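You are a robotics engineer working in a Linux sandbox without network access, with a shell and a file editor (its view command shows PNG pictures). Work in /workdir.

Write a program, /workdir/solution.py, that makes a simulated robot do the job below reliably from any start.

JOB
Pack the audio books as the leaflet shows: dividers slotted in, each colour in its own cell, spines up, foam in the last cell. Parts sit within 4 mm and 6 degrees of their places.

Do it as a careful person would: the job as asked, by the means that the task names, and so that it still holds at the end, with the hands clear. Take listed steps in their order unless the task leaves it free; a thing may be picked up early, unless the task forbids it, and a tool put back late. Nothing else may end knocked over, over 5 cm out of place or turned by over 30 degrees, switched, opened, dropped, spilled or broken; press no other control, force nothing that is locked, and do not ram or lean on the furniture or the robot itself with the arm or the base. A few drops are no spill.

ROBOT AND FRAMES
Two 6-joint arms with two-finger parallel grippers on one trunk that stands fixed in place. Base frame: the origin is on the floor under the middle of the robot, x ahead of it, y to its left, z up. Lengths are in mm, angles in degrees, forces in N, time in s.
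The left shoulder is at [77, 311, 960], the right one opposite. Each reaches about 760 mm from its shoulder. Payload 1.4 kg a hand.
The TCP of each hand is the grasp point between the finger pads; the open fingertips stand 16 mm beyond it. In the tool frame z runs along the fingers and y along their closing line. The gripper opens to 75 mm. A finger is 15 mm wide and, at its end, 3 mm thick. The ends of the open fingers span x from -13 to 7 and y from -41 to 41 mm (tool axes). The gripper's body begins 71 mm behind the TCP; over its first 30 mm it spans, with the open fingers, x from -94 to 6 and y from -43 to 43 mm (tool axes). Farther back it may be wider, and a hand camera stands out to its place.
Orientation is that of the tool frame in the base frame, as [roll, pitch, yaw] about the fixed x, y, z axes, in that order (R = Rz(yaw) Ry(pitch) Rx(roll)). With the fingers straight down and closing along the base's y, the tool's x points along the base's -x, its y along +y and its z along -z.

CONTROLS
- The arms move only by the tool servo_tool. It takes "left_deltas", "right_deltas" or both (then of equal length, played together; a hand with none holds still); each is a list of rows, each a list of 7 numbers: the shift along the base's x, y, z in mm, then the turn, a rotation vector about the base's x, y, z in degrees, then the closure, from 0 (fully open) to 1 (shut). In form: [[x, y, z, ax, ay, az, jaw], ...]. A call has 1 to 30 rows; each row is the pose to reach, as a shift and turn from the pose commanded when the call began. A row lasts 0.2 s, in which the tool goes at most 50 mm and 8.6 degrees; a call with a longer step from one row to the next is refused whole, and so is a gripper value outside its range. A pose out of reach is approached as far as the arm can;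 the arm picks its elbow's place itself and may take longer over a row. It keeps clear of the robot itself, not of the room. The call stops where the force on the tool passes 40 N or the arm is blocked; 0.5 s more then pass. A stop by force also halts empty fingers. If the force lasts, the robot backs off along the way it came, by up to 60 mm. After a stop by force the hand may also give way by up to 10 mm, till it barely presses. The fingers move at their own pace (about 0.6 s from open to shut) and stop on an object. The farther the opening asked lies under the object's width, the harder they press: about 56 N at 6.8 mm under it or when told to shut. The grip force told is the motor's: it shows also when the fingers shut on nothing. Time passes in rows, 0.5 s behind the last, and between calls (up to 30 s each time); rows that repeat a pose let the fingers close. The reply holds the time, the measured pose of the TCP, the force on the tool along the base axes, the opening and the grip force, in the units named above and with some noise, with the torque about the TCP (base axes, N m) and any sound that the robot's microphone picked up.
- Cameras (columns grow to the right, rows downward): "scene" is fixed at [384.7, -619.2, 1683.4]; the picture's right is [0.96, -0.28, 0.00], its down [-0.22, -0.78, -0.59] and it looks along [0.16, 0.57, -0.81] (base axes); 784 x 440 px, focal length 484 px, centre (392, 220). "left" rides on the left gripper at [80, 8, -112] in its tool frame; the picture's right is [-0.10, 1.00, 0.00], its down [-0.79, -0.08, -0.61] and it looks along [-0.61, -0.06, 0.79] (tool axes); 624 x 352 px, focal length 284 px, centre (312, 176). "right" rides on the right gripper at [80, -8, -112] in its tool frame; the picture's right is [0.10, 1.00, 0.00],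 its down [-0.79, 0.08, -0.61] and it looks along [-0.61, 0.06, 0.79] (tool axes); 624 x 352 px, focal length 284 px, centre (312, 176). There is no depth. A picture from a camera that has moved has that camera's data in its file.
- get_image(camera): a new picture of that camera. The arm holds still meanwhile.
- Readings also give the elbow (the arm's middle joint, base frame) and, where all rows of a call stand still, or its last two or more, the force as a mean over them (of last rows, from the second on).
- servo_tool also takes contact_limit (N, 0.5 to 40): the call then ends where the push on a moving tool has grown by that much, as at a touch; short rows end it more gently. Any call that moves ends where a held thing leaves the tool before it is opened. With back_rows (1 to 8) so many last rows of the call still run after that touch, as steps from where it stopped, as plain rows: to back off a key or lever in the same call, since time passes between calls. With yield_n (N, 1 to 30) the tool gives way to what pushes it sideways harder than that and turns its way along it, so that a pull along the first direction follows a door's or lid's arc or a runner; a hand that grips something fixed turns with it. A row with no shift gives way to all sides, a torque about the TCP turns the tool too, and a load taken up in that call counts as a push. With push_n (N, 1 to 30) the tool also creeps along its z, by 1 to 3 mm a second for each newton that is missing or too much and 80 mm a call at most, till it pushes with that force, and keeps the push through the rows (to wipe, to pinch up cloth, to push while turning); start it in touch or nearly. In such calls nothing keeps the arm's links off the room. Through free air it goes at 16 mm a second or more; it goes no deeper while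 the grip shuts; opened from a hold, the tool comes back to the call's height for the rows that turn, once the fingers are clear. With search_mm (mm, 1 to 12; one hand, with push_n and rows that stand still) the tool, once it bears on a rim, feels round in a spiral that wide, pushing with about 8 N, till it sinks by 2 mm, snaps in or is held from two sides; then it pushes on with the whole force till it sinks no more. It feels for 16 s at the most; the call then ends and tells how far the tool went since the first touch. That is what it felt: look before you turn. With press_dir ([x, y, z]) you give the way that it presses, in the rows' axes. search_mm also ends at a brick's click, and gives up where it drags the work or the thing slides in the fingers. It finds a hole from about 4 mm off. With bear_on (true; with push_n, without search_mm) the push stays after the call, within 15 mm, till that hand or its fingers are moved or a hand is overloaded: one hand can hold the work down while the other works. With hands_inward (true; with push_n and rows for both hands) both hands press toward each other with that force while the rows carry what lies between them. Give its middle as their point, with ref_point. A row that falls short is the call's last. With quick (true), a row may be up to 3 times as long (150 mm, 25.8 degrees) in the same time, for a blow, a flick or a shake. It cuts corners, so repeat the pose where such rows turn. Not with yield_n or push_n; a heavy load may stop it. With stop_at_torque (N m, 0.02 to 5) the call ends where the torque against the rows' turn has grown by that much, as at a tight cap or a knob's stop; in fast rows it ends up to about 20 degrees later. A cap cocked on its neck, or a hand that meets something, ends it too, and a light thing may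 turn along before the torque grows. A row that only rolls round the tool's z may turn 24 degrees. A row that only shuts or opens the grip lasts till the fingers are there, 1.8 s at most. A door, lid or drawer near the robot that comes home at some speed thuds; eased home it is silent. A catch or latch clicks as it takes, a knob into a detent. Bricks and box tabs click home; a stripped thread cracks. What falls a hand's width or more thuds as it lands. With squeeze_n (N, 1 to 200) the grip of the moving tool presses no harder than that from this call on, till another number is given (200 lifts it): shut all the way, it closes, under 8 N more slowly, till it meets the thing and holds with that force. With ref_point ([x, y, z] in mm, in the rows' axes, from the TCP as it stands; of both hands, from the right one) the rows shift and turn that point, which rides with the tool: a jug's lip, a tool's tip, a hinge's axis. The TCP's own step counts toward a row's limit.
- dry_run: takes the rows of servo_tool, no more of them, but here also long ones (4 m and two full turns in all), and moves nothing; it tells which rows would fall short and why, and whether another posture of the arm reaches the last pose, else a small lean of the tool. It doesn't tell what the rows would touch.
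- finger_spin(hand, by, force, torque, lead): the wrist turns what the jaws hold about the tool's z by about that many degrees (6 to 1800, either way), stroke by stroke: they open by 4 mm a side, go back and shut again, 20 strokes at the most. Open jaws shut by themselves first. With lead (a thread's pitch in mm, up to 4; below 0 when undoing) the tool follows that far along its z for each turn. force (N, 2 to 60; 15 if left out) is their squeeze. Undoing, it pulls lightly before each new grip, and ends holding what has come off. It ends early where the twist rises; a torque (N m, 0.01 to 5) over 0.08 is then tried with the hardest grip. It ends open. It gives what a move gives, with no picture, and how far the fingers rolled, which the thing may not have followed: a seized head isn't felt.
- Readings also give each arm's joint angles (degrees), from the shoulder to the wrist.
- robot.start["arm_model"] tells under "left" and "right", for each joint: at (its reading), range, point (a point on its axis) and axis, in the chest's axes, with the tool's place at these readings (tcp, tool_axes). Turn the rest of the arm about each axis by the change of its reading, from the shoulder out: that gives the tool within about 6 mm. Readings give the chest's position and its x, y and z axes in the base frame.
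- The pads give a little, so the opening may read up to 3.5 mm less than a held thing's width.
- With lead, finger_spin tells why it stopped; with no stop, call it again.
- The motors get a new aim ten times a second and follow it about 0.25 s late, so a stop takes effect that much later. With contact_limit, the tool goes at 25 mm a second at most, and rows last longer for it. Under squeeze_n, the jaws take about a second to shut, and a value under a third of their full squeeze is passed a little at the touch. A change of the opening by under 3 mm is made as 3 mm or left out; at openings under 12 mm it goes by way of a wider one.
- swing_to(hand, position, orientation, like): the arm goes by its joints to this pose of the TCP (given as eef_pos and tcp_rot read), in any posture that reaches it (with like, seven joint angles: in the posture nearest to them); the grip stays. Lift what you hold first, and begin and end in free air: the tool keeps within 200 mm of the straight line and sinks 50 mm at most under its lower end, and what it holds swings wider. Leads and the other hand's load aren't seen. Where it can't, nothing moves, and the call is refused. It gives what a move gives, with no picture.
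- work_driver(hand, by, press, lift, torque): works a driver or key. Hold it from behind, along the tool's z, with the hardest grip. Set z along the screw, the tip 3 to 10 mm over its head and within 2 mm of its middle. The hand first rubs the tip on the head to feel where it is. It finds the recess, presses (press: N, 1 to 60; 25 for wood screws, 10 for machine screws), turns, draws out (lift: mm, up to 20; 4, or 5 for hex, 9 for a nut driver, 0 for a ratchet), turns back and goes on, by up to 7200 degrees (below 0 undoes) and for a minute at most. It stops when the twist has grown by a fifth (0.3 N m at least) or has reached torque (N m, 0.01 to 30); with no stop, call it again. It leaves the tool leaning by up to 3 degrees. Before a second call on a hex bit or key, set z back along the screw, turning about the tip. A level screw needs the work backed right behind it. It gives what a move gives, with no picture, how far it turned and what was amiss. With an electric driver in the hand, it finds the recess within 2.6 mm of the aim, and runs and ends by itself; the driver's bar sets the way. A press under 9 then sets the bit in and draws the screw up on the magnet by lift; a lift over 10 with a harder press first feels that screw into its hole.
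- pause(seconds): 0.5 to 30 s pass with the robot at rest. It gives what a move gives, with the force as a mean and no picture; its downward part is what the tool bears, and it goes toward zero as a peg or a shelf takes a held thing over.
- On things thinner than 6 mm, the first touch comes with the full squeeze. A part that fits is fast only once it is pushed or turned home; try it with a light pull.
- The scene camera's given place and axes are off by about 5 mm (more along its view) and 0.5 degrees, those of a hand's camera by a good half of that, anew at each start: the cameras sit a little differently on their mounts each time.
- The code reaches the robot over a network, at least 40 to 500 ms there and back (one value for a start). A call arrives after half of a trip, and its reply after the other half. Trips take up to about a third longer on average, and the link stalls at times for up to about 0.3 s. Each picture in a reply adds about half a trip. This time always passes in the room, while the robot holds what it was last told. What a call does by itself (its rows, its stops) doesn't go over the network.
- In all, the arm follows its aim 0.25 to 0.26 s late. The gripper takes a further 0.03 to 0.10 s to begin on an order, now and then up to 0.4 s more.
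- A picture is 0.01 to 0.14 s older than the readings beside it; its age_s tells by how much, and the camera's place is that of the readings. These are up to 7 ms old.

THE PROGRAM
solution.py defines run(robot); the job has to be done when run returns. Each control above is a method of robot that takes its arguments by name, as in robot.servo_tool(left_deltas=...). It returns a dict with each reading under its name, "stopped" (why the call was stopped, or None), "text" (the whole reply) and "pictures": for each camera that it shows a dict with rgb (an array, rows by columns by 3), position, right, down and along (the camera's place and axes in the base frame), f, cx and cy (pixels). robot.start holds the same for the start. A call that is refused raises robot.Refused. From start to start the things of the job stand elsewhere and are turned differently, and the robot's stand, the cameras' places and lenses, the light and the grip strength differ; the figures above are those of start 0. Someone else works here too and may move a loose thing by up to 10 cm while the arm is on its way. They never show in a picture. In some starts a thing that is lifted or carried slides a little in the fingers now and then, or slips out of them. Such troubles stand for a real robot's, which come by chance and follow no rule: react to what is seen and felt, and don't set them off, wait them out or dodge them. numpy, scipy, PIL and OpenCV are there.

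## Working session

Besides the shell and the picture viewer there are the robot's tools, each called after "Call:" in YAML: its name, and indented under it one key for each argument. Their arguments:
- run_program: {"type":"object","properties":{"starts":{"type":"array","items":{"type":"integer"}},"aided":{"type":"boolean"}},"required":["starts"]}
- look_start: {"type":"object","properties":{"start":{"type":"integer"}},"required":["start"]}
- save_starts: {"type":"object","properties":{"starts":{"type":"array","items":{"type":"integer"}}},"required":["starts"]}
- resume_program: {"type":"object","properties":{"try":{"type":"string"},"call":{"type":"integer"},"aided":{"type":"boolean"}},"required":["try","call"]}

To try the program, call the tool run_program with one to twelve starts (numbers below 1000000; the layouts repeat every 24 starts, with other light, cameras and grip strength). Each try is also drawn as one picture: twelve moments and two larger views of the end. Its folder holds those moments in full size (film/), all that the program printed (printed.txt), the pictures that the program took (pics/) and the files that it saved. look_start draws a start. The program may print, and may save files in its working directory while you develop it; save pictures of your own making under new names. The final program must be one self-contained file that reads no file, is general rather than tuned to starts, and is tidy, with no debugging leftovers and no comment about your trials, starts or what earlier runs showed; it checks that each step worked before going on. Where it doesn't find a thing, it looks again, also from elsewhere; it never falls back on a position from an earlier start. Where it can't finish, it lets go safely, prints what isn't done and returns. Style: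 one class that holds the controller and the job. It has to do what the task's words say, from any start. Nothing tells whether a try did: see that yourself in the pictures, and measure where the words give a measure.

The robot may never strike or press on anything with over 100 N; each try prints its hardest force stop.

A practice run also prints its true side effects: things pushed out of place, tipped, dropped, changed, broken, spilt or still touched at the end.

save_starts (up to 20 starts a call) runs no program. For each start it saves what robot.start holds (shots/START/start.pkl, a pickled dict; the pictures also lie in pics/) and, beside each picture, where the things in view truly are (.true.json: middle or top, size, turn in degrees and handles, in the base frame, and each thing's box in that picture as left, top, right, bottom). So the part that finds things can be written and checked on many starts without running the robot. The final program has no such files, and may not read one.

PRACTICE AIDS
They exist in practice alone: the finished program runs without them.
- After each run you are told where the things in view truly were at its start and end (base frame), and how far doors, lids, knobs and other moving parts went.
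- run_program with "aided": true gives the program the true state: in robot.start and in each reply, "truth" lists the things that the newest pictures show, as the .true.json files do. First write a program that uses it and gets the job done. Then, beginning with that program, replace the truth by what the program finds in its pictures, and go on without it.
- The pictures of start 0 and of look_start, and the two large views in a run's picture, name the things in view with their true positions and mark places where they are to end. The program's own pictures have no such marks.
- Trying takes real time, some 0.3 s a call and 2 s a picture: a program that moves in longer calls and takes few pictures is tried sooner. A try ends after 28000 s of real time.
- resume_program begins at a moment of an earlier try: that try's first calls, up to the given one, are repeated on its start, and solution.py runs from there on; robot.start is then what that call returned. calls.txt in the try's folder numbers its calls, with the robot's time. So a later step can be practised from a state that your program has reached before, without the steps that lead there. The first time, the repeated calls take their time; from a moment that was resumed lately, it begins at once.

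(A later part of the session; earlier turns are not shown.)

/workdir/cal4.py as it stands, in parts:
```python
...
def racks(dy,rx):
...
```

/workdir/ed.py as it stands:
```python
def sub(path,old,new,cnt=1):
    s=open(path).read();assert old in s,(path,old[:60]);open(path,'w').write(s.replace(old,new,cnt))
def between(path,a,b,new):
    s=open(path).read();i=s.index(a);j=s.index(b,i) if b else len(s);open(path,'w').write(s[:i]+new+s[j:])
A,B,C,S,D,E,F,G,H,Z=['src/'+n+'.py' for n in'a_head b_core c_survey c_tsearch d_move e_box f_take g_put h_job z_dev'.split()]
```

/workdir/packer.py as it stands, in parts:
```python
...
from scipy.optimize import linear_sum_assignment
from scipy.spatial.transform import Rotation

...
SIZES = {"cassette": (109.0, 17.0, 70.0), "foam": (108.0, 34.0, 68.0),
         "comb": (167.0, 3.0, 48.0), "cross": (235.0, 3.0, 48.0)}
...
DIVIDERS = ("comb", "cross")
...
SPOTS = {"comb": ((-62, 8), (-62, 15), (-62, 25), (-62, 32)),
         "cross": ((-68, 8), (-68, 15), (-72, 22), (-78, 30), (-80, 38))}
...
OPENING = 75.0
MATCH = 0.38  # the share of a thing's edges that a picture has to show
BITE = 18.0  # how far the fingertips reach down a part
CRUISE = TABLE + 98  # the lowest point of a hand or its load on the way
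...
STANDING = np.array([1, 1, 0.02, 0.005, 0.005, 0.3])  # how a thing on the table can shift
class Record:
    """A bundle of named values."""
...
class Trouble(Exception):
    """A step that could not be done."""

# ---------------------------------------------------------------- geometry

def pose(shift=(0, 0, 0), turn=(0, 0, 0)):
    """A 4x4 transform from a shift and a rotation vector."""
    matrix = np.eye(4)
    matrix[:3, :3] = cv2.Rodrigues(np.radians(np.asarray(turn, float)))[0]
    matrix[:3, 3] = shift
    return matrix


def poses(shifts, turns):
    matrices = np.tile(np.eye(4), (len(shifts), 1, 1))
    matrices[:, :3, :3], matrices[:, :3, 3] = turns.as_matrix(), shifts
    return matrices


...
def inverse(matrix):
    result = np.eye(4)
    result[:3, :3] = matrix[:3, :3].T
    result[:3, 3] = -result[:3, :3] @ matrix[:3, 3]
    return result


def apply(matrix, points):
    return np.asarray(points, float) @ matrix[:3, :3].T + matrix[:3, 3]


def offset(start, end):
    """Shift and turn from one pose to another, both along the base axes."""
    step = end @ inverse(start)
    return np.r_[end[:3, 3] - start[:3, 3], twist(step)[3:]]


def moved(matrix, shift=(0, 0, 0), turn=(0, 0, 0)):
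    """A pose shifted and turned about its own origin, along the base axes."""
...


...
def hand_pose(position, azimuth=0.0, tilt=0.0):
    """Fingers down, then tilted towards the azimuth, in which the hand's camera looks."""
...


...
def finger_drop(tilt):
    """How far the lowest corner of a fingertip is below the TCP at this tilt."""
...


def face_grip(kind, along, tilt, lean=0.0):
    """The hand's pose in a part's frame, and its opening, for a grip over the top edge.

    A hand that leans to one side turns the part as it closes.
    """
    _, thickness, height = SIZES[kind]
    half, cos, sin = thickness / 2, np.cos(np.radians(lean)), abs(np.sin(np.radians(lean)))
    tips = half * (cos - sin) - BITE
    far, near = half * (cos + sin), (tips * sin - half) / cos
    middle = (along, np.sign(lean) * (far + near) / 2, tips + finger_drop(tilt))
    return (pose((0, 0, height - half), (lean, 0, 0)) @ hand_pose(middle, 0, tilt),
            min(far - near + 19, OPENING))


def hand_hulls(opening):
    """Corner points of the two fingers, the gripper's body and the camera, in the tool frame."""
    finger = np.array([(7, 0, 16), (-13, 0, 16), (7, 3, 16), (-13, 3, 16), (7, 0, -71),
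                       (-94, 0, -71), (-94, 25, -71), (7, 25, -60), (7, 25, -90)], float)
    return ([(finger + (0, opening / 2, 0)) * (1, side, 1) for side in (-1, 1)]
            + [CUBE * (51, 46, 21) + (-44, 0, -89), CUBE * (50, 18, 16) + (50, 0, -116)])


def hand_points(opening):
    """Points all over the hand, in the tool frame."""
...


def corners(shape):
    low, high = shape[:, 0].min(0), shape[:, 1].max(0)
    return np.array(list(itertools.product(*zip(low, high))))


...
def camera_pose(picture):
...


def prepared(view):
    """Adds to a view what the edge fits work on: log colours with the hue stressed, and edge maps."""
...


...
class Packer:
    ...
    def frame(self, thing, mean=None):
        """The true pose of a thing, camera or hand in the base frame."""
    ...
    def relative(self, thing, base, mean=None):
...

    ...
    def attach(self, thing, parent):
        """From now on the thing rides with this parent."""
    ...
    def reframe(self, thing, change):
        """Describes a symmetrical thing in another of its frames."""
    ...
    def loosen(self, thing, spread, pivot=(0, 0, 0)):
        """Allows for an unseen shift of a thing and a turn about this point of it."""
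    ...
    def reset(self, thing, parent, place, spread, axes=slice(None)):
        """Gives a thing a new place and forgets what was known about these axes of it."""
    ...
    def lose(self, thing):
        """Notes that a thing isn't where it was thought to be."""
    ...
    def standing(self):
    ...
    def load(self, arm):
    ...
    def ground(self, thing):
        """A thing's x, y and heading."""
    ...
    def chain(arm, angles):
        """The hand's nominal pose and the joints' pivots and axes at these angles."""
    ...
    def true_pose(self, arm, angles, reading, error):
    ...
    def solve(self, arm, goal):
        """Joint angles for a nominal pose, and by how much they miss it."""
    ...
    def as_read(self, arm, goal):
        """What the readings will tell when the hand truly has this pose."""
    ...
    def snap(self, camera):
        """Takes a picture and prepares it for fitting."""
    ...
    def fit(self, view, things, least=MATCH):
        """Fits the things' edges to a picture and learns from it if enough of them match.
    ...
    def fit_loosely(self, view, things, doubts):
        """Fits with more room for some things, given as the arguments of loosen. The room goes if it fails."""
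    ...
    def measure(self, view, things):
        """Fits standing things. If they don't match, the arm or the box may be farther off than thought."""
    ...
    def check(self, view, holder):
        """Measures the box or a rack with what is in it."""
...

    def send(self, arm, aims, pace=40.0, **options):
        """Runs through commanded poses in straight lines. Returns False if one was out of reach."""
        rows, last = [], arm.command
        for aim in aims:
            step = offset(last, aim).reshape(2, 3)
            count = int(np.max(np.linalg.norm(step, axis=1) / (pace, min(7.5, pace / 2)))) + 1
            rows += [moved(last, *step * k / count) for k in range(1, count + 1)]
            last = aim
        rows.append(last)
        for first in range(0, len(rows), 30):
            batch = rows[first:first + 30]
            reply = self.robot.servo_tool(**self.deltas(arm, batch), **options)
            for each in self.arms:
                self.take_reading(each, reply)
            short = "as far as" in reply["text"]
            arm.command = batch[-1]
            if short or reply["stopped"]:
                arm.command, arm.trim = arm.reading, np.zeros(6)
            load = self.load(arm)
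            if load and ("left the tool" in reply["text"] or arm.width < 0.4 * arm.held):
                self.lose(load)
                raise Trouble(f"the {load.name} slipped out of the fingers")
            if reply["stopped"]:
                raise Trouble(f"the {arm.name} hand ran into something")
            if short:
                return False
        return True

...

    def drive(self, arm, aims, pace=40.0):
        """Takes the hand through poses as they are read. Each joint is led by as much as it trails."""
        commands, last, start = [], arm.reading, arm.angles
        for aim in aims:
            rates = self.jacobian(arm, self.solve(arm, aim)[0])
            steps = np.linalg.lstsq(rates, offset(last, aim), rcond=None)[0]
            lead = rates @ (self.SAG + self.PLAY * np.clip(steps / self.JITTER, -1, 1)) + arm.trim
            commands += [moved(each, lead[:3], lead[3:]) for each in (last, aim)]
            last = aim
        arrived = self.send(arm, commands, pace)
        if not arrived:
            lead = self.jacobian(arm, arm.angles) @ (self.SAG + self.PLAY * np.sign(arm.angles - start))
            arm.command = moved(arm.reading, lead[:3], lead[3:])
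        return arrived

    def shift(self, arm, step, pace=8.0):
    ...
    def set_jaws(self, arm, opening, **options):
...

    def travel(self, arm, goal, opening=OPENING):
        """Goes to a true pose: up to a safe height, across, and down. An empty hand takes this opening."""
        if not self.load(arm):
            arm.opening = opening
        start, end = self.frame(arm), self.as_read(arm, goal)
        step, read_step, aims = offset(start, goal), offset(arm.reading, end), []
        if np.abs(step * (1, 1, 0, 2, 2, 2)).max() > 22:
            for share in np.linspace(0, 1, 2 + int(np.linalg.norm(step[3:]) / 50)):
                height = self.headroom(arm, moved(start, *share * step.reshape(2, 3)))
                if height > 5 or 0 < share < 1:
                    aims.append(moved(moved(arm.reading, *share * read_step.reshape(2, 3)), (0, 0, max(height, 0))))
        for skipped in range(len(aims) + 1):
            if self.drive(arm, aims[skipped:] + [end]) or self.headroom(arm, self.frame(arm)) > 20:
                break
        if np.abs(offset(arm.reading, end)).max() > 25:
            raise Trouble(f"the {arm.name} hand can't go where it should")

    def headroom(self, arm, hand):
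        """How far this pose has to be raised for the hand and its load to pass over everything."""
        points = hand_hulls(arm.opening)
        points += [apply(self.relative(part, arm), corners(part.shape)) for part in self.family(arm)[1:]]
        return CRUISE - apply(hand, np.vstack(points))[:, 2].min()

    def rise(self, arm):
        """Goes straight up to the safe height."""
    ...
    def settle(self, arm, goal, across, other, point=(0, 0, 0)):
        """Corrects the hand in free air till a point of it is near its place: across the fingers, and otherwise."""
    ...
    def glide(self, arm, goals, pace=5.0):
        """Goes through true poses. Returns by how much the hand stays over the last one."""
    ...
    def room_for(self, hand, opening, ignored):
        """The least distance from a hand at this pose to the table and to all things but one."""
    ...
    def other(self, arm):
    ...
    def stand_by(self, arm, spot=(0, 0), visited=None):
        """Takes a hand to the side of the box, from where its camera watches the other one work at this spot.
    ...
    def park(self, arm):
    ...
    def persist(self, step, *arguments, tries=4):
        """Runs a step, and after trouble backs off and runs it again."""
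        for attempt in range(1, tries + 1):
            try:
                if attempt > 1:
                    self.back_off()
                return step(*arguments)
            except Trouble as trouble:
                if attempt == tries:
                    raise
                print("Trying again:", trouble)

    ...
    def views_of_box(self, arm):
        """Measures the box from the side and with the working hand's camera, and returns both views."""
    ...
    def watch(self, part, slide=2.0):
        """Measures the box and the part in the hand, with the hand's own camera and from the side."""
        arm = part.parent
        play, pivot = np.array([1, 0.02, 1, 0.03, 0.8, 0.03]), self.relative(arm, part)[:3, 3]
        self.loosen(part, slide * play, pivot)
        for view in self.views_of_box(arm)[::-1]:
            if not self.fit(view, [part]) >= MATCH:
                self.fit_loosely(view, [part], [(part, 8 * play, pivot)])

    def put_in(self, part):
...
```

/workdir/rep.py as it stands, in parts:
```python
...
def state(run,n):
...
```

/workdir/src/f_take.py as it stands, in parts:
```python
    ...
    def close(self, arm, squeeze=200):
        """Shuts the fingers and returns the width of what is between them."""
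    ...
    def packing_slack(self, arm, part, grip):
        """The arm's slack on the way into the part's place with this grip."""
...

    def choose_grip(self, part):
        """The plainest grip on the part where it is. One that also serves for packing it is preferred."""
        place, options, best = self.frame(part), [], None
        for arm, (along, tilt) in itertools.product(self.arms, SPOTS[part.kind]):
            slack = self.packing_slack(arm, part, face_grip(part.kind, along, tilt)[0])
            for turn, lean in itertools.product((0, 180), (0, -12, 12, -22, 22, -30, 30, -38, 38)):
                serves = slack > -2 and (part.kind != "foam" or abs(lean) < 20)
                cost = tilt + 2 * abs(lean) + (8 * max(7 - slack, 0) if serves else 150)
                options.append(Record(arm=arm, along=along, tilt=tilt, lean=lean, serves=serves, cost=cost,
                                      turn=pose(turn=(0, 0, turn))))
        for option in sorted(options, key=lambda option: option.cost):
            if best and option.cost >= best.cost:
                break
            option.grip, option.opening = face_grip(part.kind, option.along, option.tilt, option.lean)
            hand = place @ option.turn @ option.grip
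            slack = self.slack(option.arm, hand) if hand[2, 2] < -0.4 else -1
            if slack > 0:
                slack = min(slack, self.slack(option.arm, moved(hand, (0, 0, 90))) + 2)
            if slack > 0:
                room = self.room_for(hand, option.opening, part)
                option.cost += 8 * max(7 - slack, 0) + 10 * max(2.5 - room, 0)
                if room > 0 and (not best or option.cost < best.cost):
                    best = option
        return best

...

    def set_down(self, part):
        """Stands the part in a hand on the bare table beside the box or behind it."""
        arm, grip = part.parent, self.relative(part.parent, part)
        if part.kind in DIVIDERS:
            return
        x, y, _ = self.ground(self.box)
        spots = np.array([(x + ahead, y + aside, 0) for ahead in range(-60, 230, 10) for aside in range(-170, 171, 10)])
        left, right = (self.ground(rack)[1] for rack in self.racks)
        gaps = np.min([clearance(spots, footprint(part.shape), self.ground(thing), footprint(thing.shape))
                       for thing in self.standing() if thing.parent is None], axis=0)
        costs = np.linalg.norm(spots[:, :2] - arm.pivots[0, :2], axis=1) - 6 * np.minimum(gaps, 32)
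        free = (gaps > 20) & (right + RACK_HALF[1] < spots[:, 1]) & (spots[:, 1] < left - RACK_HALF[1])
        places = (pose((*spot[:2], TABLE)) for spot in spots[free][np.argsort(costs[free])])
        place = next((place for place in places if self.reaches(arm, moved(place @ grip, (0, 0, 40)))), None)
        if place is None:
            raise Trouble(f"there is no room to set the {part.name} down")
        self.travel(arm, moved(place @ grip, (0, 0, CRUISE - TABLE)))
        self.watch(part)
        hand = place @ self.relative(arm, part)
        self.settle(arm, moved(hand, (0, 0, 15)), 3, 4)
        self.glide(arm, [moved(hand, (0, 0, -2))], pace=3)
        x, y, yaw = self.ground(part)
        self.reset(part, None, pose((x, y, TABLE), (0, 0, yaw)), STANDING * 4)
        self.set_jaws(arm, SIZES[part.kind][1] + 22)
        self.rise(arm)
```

```bash
cd /workdir && export OMP_NUM_THREADS=1 OPENBLAS_NUM_THREADS=1; python3 - <<'E'
from rep import *
import json
np.set_printoptions(precision=1,suppress=True,linewidth=200)
F=sorted(glob.glob('runs/017_start13/pics/*right.png'));F=[f for f in F if 'true' not in f];print(len(F))
F=F[-49:]
idx={'first0':0,'first1':1,'first8':8,'fwd':12,'back':16,'left0':25,'left':28,'tilt0':41,'tilt':44,'untilt0':45,'untilt':48}
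for name,i in idx.items():
    best=(0,)
    for j in (3,4):
      for d in (-9,-6,-3,0,3,6,9):
        P,v,things,a,k=state('runs/015_start13',250);arm=v.camera.parent;P.racks[1].lost=False
        for t in P.parts:
            if t.parent is None and t.kind!='foam': t.lost=True
        P.loosen(P.racks[1],STANDING*1)
        pic=json.load(open(F[i].replace('.png','.json')));arm.reading=camera_pose(pic)@inverse(arm.camera.place);arm.angles=P.solve(arm,arm.reading)[0]
        v.rgb=cv2.imread(F[i])[...,::-1].astype(np.float32);prepared(v);m0=P.mean[arm.states[:6]].copy()
        P.mean[arm.states[j]]+=d;P.covariance[arm.states[j],arm.states[j]]+=2
        m=P.fit(v,P.standing(),0.2)
        if m>best[0]: best=(round(m,2),P.mean[arm.states[:6]]-m0)
    print(name,arm.angles,best)
print(m0)
E
```

```text
49
first0 [ 25.5  38.8  70.4  57.2 111.8  63.6] (np.float64(0.27), array([-0. ,  0. ,  0. , -1.1,  0. , -0. ]))
first1 [ 25.5  38.8  70.4  57.2 111.8  63.6] (np.float64(0.28), array([ 0. ,  0.1,  0. , -0. ,  0.5,  0. ]))
first8 [ 25.6  38.8  70.8  57.2 111.8  63.6] (np.float64(0.34), array([-0. , -0. , -0. , -0.1, -0. ,  0. ]))
fwd [13.7 43.7 64.3 45.7 94.2 15.7] (np.float64(0.43), array([ 0. ,  0. ,  0.1,  0. , -0. ,  0. ]))
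back [ 25.3  39.1  71.5  56.5 111.5  63.3] (np.float64(0.36), array([-0., -0.,  0.,  0., -0.,  0.]))
left0 [ 37.8  67.1  18.2  82.  114.   76.6] (np.float64(0.43), array([ 0. ,  0. , -0. ,  0.8, -0. ,  0. ]))
left [ 37.8  67.   17.9  81.7 114.   76.6] (np.float64(0.43), array([ 0.1,  0.1, -0.3,  0.2, -0.1,  0. ]))
tilt0 [ 23.3  57.8  34.7  81.1 105.6  62.2] (np.float64(0.3), array([ 0. ,  0. ,  0.1,  2.3, -0. ,  0. ]))
tilt [ 23.3  57.8  34.1  81.1 105.6  62.2] (np.float64(0.38), array([ 0. ,  0. , -0. , -0.7, -0. ,  0. ]))
untilt0 [ 26.1  35.   77.8  49.7 113.8  63.8] (np.float64(0.3), array([-0. ,  0.1,  0. , -0.4,  0. , -0. ]))
untilt [ 26.1  34.9  78.2  49.6 113.8  63.8] (np.float64(0.38), array([ 0. , -0. , -0. , -0.3, -0. , -0. ]))
[ 0.1  0.2 -0.7  4.  -0.8  3.2]
```

```bash
cd /workdir && python3 - <<'E'
from ed import *
# ---- motion
sub(D,'def send(self, arm, aims, pace=40.0, **options):','def send(self, arm, aims, pace=40.0, rest=1, **options):')
sub(D,'"""Runs through commanded poses in straight lines. Returns False if one was out of reach."""','"""Runs through commanded poses in straight lines and rests some rows. Returns False if one was out of reach."""')
sub(D,'        rows.append(last)\n','        rows += [last] * rest\n')
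sub(D,'min(7.5, pace / 2)','min(6.5, pace / 2)')
sub(D,'def drive(self, arm, aims, pace=40.0):','def drive(self, arm, aims, pace=40.0, rest=1):')
sub(D,'arrived = self.send(arm, commands, pace)','arrived = self.send(arm, commands, pace, rest)')
between(D,'    def travel(','    def headroom(','''    def travel(self, arm, goal, opening=OPENING):
        """Goes to a true pose: up to a safe height, across, and down. An empty hand takes this opening."""
        if not self.load(arm):
            arm.opening = opening
        start, end, aims = self.frame(arm), self.as_read(arm, goal), []
        if np.abs(offset(start, goal) * (1, 1, 0, 2, 2, 2)).max() > 22:
            heights = [max(self.headroom(arm, hand), 0) for hand in (start, goal)]
            ends = [moved(aim, (0, 0, height)) for aim, height in zip((arm.reading, end), heights)]
            first, last = (self.solve(arm, aim)[0] for aim in ends)
            for angles in np.linspace(first, last, 2 + int(np.abs(last - first).max() / 30))[1:-1]:
                aim = self.chain(arm, angles)[0]
                hand = self.true_pose(arm, angles, aim, self.mean[arm.states])
                aims.append(moved(aim, (0, 0, max(self.headroom(arm, hand), 0))))
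            aims = ends[:1] * int(heights[0] > 5) + aims + ends[1:] * int(heights[1] > 5)
        for skipped in range(len(aims) + 1):
            if self.drive(arm, aims[skipped:] + [end], rest=5) or self.headroom(arm, self.frame(arm)) > 20:
                break
        if np.abs(offset(arm.reading, end)).max() > 25:
            raise Trouble(f"the {arm.name} hand can't go where it should")

''')
sub(D,'''            except Trouble as trouble:
                if attempt == tries:
                    raise
''','''            except (Trouble, self.robot.Refused) as trouble:
                if attempt == tries or isinstance(trouble, Postponed):
                    raise
''')
sub(A,'''# ---------------------------------------------------------------- geometry
''','''class Postponed(Trouble):
    """A step that is not worth trying again before something else has been done."""


# ---------------------------------------------------------------- geometry
''')
# ---- grips
between(A,'def face_grip(','def hand_hulls(','''def top_grip(size, along, tilt, lean=0.0, bite=BITE, spare=19.0):
    """The hand's pose in a block's frame, and its opening, for a grip over the block's top.

    A hand that leans to one side turns the block as it closes.
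    """
    _, thickness, height = size
    half, cos, sin = thickness / 2, np.cos(np.radians(lean)), abs(np.sin(np.radians(lean)))
    tips = half * (cos - sin) - min(bite, height - 1)
    far, near = half * (cos + sin), (tips * sin - half) / cos
    middle = (along, np.sign(lean) * (far + near) / 2, tips + finger_drop(tilt))
    return (pose((0, 0, height - half), (lean, 0, 0)) @ hand_pose(middle, 0, tilt),
            min(far - near + spare, OPENING))


def rolled(kind, roll):
    """A part as a block that stands on one of its long sides: its frame in the part's, and its size."""
    length, thickness, height = SIZES[kind]
    size = (length, height, thickness) if roll % 180 else SIZES[kind]
    return pose((0, 0, height / 2), (roll, 0, 0)) @ pose((0, 0, -size[2] / 2)), size


''')
sub(A,'''def corners(shape):''','''def gap_to_hand(points, opening):
    """About how far points, given in a hand's frame, stay from that hand."""
    planes = [ConvexHull(hull).equations for hull in hand_hulls(opening)]
    return min((points @ each[:, :3].T + each[:, 3]).max(1).min() for each in planes)


def corners(shape):''')
sub(A,'from scipy.spatial.transform','from scipy.spatial import ConvexHull\nfrom scipy.spatial.transform')
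between(F,'    def choose_grip(','    def set_down(','''    def top_grips(self, part, arm, leans=(0,), fits=((BITE, 19),)):
        """Grips over a part's top edge, each with its cost and whether it serves for packing the part."""
        size = SIZES[part.kind]
        ends = [(end * (size[0] / 2 - 12), tilt) for end in (-1, 1) for tilt in (5, 20, 35)]
        for along, tilt in (*SPOTS[part.kind], *ends):
            slack = -9
            if (along, tilt) in SPOTS[part.kind]:
                slack = self.packing_slack(arm, part, top_grip(size, along, tilt)[0])
            for turn, lean, (bite, spare) in itertools.product((0, 180), leans, fits):
                serves = slack > -2 and bite > 10 and (part.kind != "foam" or abs(lean) < 20)
                hand, opening = top_grip(size, along, tilt, lean, bite, spare)
                cost = tilt + 2 * abs(lean) + 5 * (BITE - bite) + 3 * (19 - spare)
                yield Record(arm=arm, turn=pose(turn=(0, 0, turn)), side=pose(), size=size, roll=0, lean=lean,
                             hand=hand, opening=opening, serves=serves,
                             cost=cost + (8 * max(7 - slack, 0) if serves else 150))

    @staticmethod
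    def other_grips(part, arm):
        """Grips on a part that has fallen over. They leave room for the other hand to take it by its top."""
        for roll, along, tilt, turn in itertools.product((90, -90, 180), (0, -30, 30), range(0, 41, 8), (0, 180)):
            side, size = rolled(part.kind, roll)
            for bite, spare in ((BITE, 19), (9, 8)):
                hand, opening = top_grip(size, along, tilt, 0, bite, spare)
                yield Record(arm=arm, turn=pose(turn=(0, 0, turn)), side=side, size=size, roll=roll, lean=0,
                             hand=hand, opening=opening, serves=False,
                             cost=260 + 2 * tilt + abs(along) + 5 * (BITE - bite))

    def choose_grip(self, part):
        """The plainest grip on the part where it is. One that also serves for packing it is preferred."""
        place, options, best = self.frame(part), [], None
        for arm in self.arms:
            options += self.top_grips(part, arm, (0, -12, 12, -22, 22, -30, 30, -38, 38),
                                      ((BITE, 19), (BITE, 8), (12, 8), (7, 8)))
            options += self.other_grips(part, arm)
        for option in sorted(options, key=lambda option: option.cost):
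            if best and option.cost >= best.cost:
                break
            block_, grip = place @ option.turn @ option.side, option.side @ option.hand
            hand = block_ @ option.hand
            if max(hand[2, 2], -block_[2, 2]) > -0.4:
                continue
            room = self.room_for(hand, option.opening, part)
            slack = self.slack(option.arm, hand) if room > 0 else 0
            if slack > 0:
                slack = min(slack, self.slack(option.arm, moved(hand, (0, 0, 90))) + 2)
                room = min(room, *(self.room_for(block_ @ pose((0, 0, up)) @ option.hand, option.opening, part)
                                   for up in (20, 55)))
            option.cost += 8 * max(7 - slack, 0) + 10 * max(2.5 - room, 0)
            if (min(slack, room) > 0 and (not best or option.cost < best.cost)
                    and (not option.roll or self.plan_handover(part, option.arm, grip, option.size[1]))):
                best = option
        return best

    def take(self, part):
        """Picks a part up from where it stands or lies."""
        choice = self.choose_grip(part)
        if choice is None:
            self.lose(part)
            raise Postponed(f"the {part.name} can't be gripped where it is")
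        arm, holder = choice.arm, part.parent
        self.reframe(part, choice.turn)
        self.stand_by(self.other(arm), part.spot, self.ground(part))
        self.travel(arm, self.over(part, choice, 55), choice.opening)
        self.loosen(part, (0.5, 0.3, 0.1, 0.3, 0.1, 0.2) if holder else (2, 2, 1, 1, 0.5, 1))
        view = self.snap(arm.camera)
        if holder:
            self.check(view, holder)
        else:
            self.measure(view, self.standing())
        if part.match < 0.3:
            self.lose(part)
            raise Trouble(f"the {part.name} isn't where it was")
        try:
            self.grip(part, choice)
        except Trouble:
            self.lose(part)
            raise
        self.rise(arm)

    def over(self, part, choice, height):
        """The hand's pose at this distance before a grip."""
        return self.frame(part) @ choice.side @ pose((0, 0, height)) @ choice.hand

    def grip(self, part, choice):
        """Brings the open fingers around a part that has just been measured, and shuts them."""
        arm, (_, width, height) = choice.arm, choice.size
        self.settle(arm, self.over(part, choice, min(BITE, height) + 7), min((choice.opening - width) / 7, 1.8), 3)
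        goal = self.over(part, choice, -4 * (height < 10))
        self.glide(arm, [goal])
        if self.relative(arm, part)[:3, 3] @ choice.side[:3, 2] - (choice.side @ choice.hand)[:3, 3] @ choice.side[:3, 2] > 8:
            raise Trouble(f"the fingers don't get down to the {part.name}")
        squeeze = 12 if part.kind == "foam" else 20 if choice.roll else 200
        if not 0.3 * width < self.close(arm, squeeze) < width + 3:
            raise Trouble(f"the fingers missed the {part.name}")
        self.attach(part, arm)
        part.ready = choice.serves
        if choice.roll:
            return self.loosen(part, (1, 2, 2, 4, 2, 2), inverse(part.place)[:3, 3])
        hand = inverse(part.place)
        tilt = np.degrees(np.arctan2(hand[0, 2], np.hypot(hand[1, 2], hand[2, 2])))
        spread = np.array([0.7, 0.25, 0.7, 0.3, 0.5, 0.2]) + abs(choice.lean) / 38 * np.array([3, 0.5, 6, 3, 3, 1])
        self.reset(part, arm, inverse(hand_pose(hand[:3, 3] * (1, 0, 1), 0, tilt)), spread, axes=[1, 3, 5])

    def plan_handover(self, part, giver, grip, width):
        """A grip for the other hand, and a pose in the air where it can take the part from this grip."""
        taker, own = self.other(giver), apply(grip, hand_points(width + 10))
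        for choice in sorted(self.top_grips(part, taker), key=lambda option: option.cost):
            hands = [choice.turn @ pose((0, 0, up)) @ choice.hand for up in (0, 25, 90)]
            if part.kind in DIVIDERS and not choice.serves:
                break
            if min(gap_to_hand(apply(inverse(hand), own), choice.opening) for hand in hands) < 8:
                continue
            count = 3000
            places = poses(self.random.uniform((330, -130, 0), (520, 130, 0), (count, 3)),
                           Rotation.from_quat(self.random.normal(size=(count, 4))))
            points = np.vstack([apply(hand, np.vstack(hand_hulls(OPENING))) for hand in (grip, hands[0])]
                               + [corners(part.shape)])
            places[:, 2, 3] = CRUISE + 10 - (places[:, 2, :3] @ points.T).min(1)
            wrists = [places @ hand @ (0, 0, -200, 1) for hand in (grip, hands[0])]
            apart = giver.side * (wrists[0][:, 1] - wrists[1][:, 1])
            lowest = np.minimum(*(wrist[:, 2] for wrist in wrists))
            facing = np.minimum(*(-(places @ hand)[:, 0, 0] + (places @ hand)[:, 0, 2] for hand in (grip, hands[0])))
            places = places[(apart > 150) & (lowest > CRUISE + 80) & (facing > 0)][:40]
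            slacks = [min(self.slack(giver, place @ grip), self.slack(taker, place @ hands[0]),
                          self.slack(taker, place @ hands[2]) + 4) for place in places]
            if max(slacks, default=0) > 10:
                return choice, places[np.argmax(slacks)]
        return None

    def hand_over(self, part):
        """Passes a part to the other hand, which takes it by its top edge."""
        giver, taker = part.parent, self.other(part.parent)
        self.park(taker)
        self.measure_load(part, self.snap(giver.camera))
        plan = self.plan_handover(part, giver, self.relative(giver, part), giver.width)
        if plan is None:
            self.set_down(part)
            raise Trouble(f"the {part.name} can't be passed to the other hand")
        choice, place = plan
        self.travel(giver, place @ self.relative(giver, part))
        self.reframe(part, choice.turn)
        try:
            self.travel(taker, self.over(part, choice, 90), choice.opening)
            self.loosen(giver, (3, 3, 3, 1, 1, 1))
            for height in (60, 40):
                self.glide(taker, [self.over(part, choice, height)], pace=10)
                self.measure_load(part, self.snap(giver.camera))
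                if not self.measure_load(part, self.snap(taker.camera)) >= MATCH:
                    raise Trouble(f"the {taker.name} hand doesn't see the {part.name} in the other")
            self.grip(part, choice)
        except Trouble:
            self.withdraw(taker, choice.opening)
            raise
        self.withdraw(giver, min(giver.width + 25, OPENING))

    def withdraw(self, arm, opening):
        """Opens a hand in the air, draws it back along its fingers and parks it."""
        self.set_jaws(arm, opening)
        self.shift(arm, -55 * self.frame(arm)[:3, 2])
        self.park(arm)

''')
sub(F,'''        if part.kind in DIVIDERS:
            return
        x, y, _''','''        x, y, _''')
sub(G,'''        arm = part.parent
        play, pivot = np.array([1, 0.02, 1, 0.03, 0.8, 0.03]), self.relative(arm, part)[:3, 3]
        self.loosen(part, slide * play, pivot)
        for view in self.views_of_box(arm)[::-1]:
            if not self.fit(view, [part]) >= MATCH:
                self.fit_loosely(view, [part], [(part, 8 * play, pivot)])
''','''        for view in self.views_of_box(part.parent)[::-1]:
            self.measure_load(part, view, slide)
            slide = 0

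    def measure_load(self, part, view, slide=1.0):
        """Fits a held part, which may have slid between the fingers by about this much."""
        hand = self.relative(part.parent, part)
        across = np.abs(hand[:3, 1])
        play = np.r_[1.02 - across, 0.03 + 0.8 * across]
        self.loosen(part, slide * play, hand[:3, 3])
        match = self.fit(view, [part])
        return match if match >= MATCH else self.fit_loosely(view, [part], [(part, 8 * play, hand[:3, 3])])
''')
E
sed -n '/def set_down/,$p' src/f_take.py | head -30
```

```text
    def set_down(self, part):
        """Stands the part in a hand on the bare table beside the box or behind it."""
        arm, grip = part.parent, self.relative(part.parent, part)
        x, y, _ = self.ground(self.box)
        spots = np.array([(x + ahead, y + aside, 0) for ahead in range(-60, 230, 10) for aside in range(-170, 171, 10)])
        left, right = (self.ground(rack)[1] for rack in self.racks)
        gaps = np.min([clearance(spots, footprint(part.shape), self.ground(thing), footprint(thing.shape))
                       for thing in self.standing() if thing.parent is None], axis=0)
        costs = np.linalg.norm(spots[:, :2] - arm.pivots[0, :2], axis=1) - 6 * np.minimum(gaps, 32)
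        free = (gaps > 20) & (right + RACK_HALF[1] < spots[:, 1]) & (spots[:, 1] < left - RACK_HALF[1])
        places = (pose((*spot[:2], TABLE)) for spot in spots[free][np.argsort(costs[free])])
        place = next((place for place in places if self.reaches(arm, moved(place @ grip, (0, 0, 40)))), None)
        if place is None:
            raise Trouble(f"there is no room to set the {part.name} down")
        self.travel(arm, moved(place @ grip, (0, 0, CRUISE - TABLE)))
        self.watch(part)
        hand = place @ self.relative(arm, part)
        self.settle(arm, moved(hand, (0, 0, 15)), 3, 4)
        self.glide(arm, [moved(hand, (0, 0, -2))], pace=3)
        x, y, yaw = self.ground(part)
        self.reset(part, None, pose((x, y, TABLE), (0, 0, yaw)), STANDING * 4)
        self.set_jaws(arm, SIZES[part.kind][1] + 22)
        self.rise(arm)
```

```bash
cd /workdir && ls && wc -l src/*.py && cat build.sh && cat summ.sh
```

```text
an1.py
build.sh
cal0.py
cal1.py
cal2.py
cal3.py
cal4.py
cal5.py
crop.py
ed.py
ex2.py
ex3.py
ex4.py
ex5.py
ex6.py
ex7.py
exlib.py
geo0.py
kin.py
mont.py
offl.py
packer.py
pics
plot.py
rect.py
rep.py
runs
shots
sol_keep.py
solution.py
src
src_v1
src_v2
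src_v3
start0
summ.sh
t1.py
t10.py
t11.py
t12.py
t13.py
t14.py
t15.py
t16.py
t17.py
t2.py
t3.py
t4.py
t5.py
t6.py
t7.py
t8.py
t9.py
top.py
v
vis.py
   373 src/a_head.py
   432 src/b_core.py
   184 src/c_survey.py
   151 src/c_tsearch.py
   218 src/d_move.py
   103 src/e_box.py
   199 src/f_take.py
   150 src/g_put.py
    63 src/h_job.py
    74 src/z_dev.py
  1947 total
#!/bin/bash
# ./build.sh [final | extra-file]
cd /workdir; cat src/[a-y]_*.py > packer.py
if [ "$1" = final ]; then cp packer.py solution.py; else cat packer.py src/z_dev.py $1 > solution.py; fi
python3 -c "import ast;ast.parse(open('solution.py').read())"; python3 -m pyflakes packer.py 2>/dev/null; wc -l solution.py
#!/bin/bash
# ./summ.sh RUN [lines]
for d in runs/$1_start*; do echo "== $d $(grep -c INSPECT $d/log.txt) inspected; reach: $(grep -c 'out of reach' $d/log.txt)"; grep -E 'Not done|Trying|packed|Error|stopped in|SEARCH|FOUND|False|lean=-?[1-9]' $d/log.txt | sed 's/the commanded pose is now the measured one//' | cut -c1-150 | head -${2:-7}; done
```

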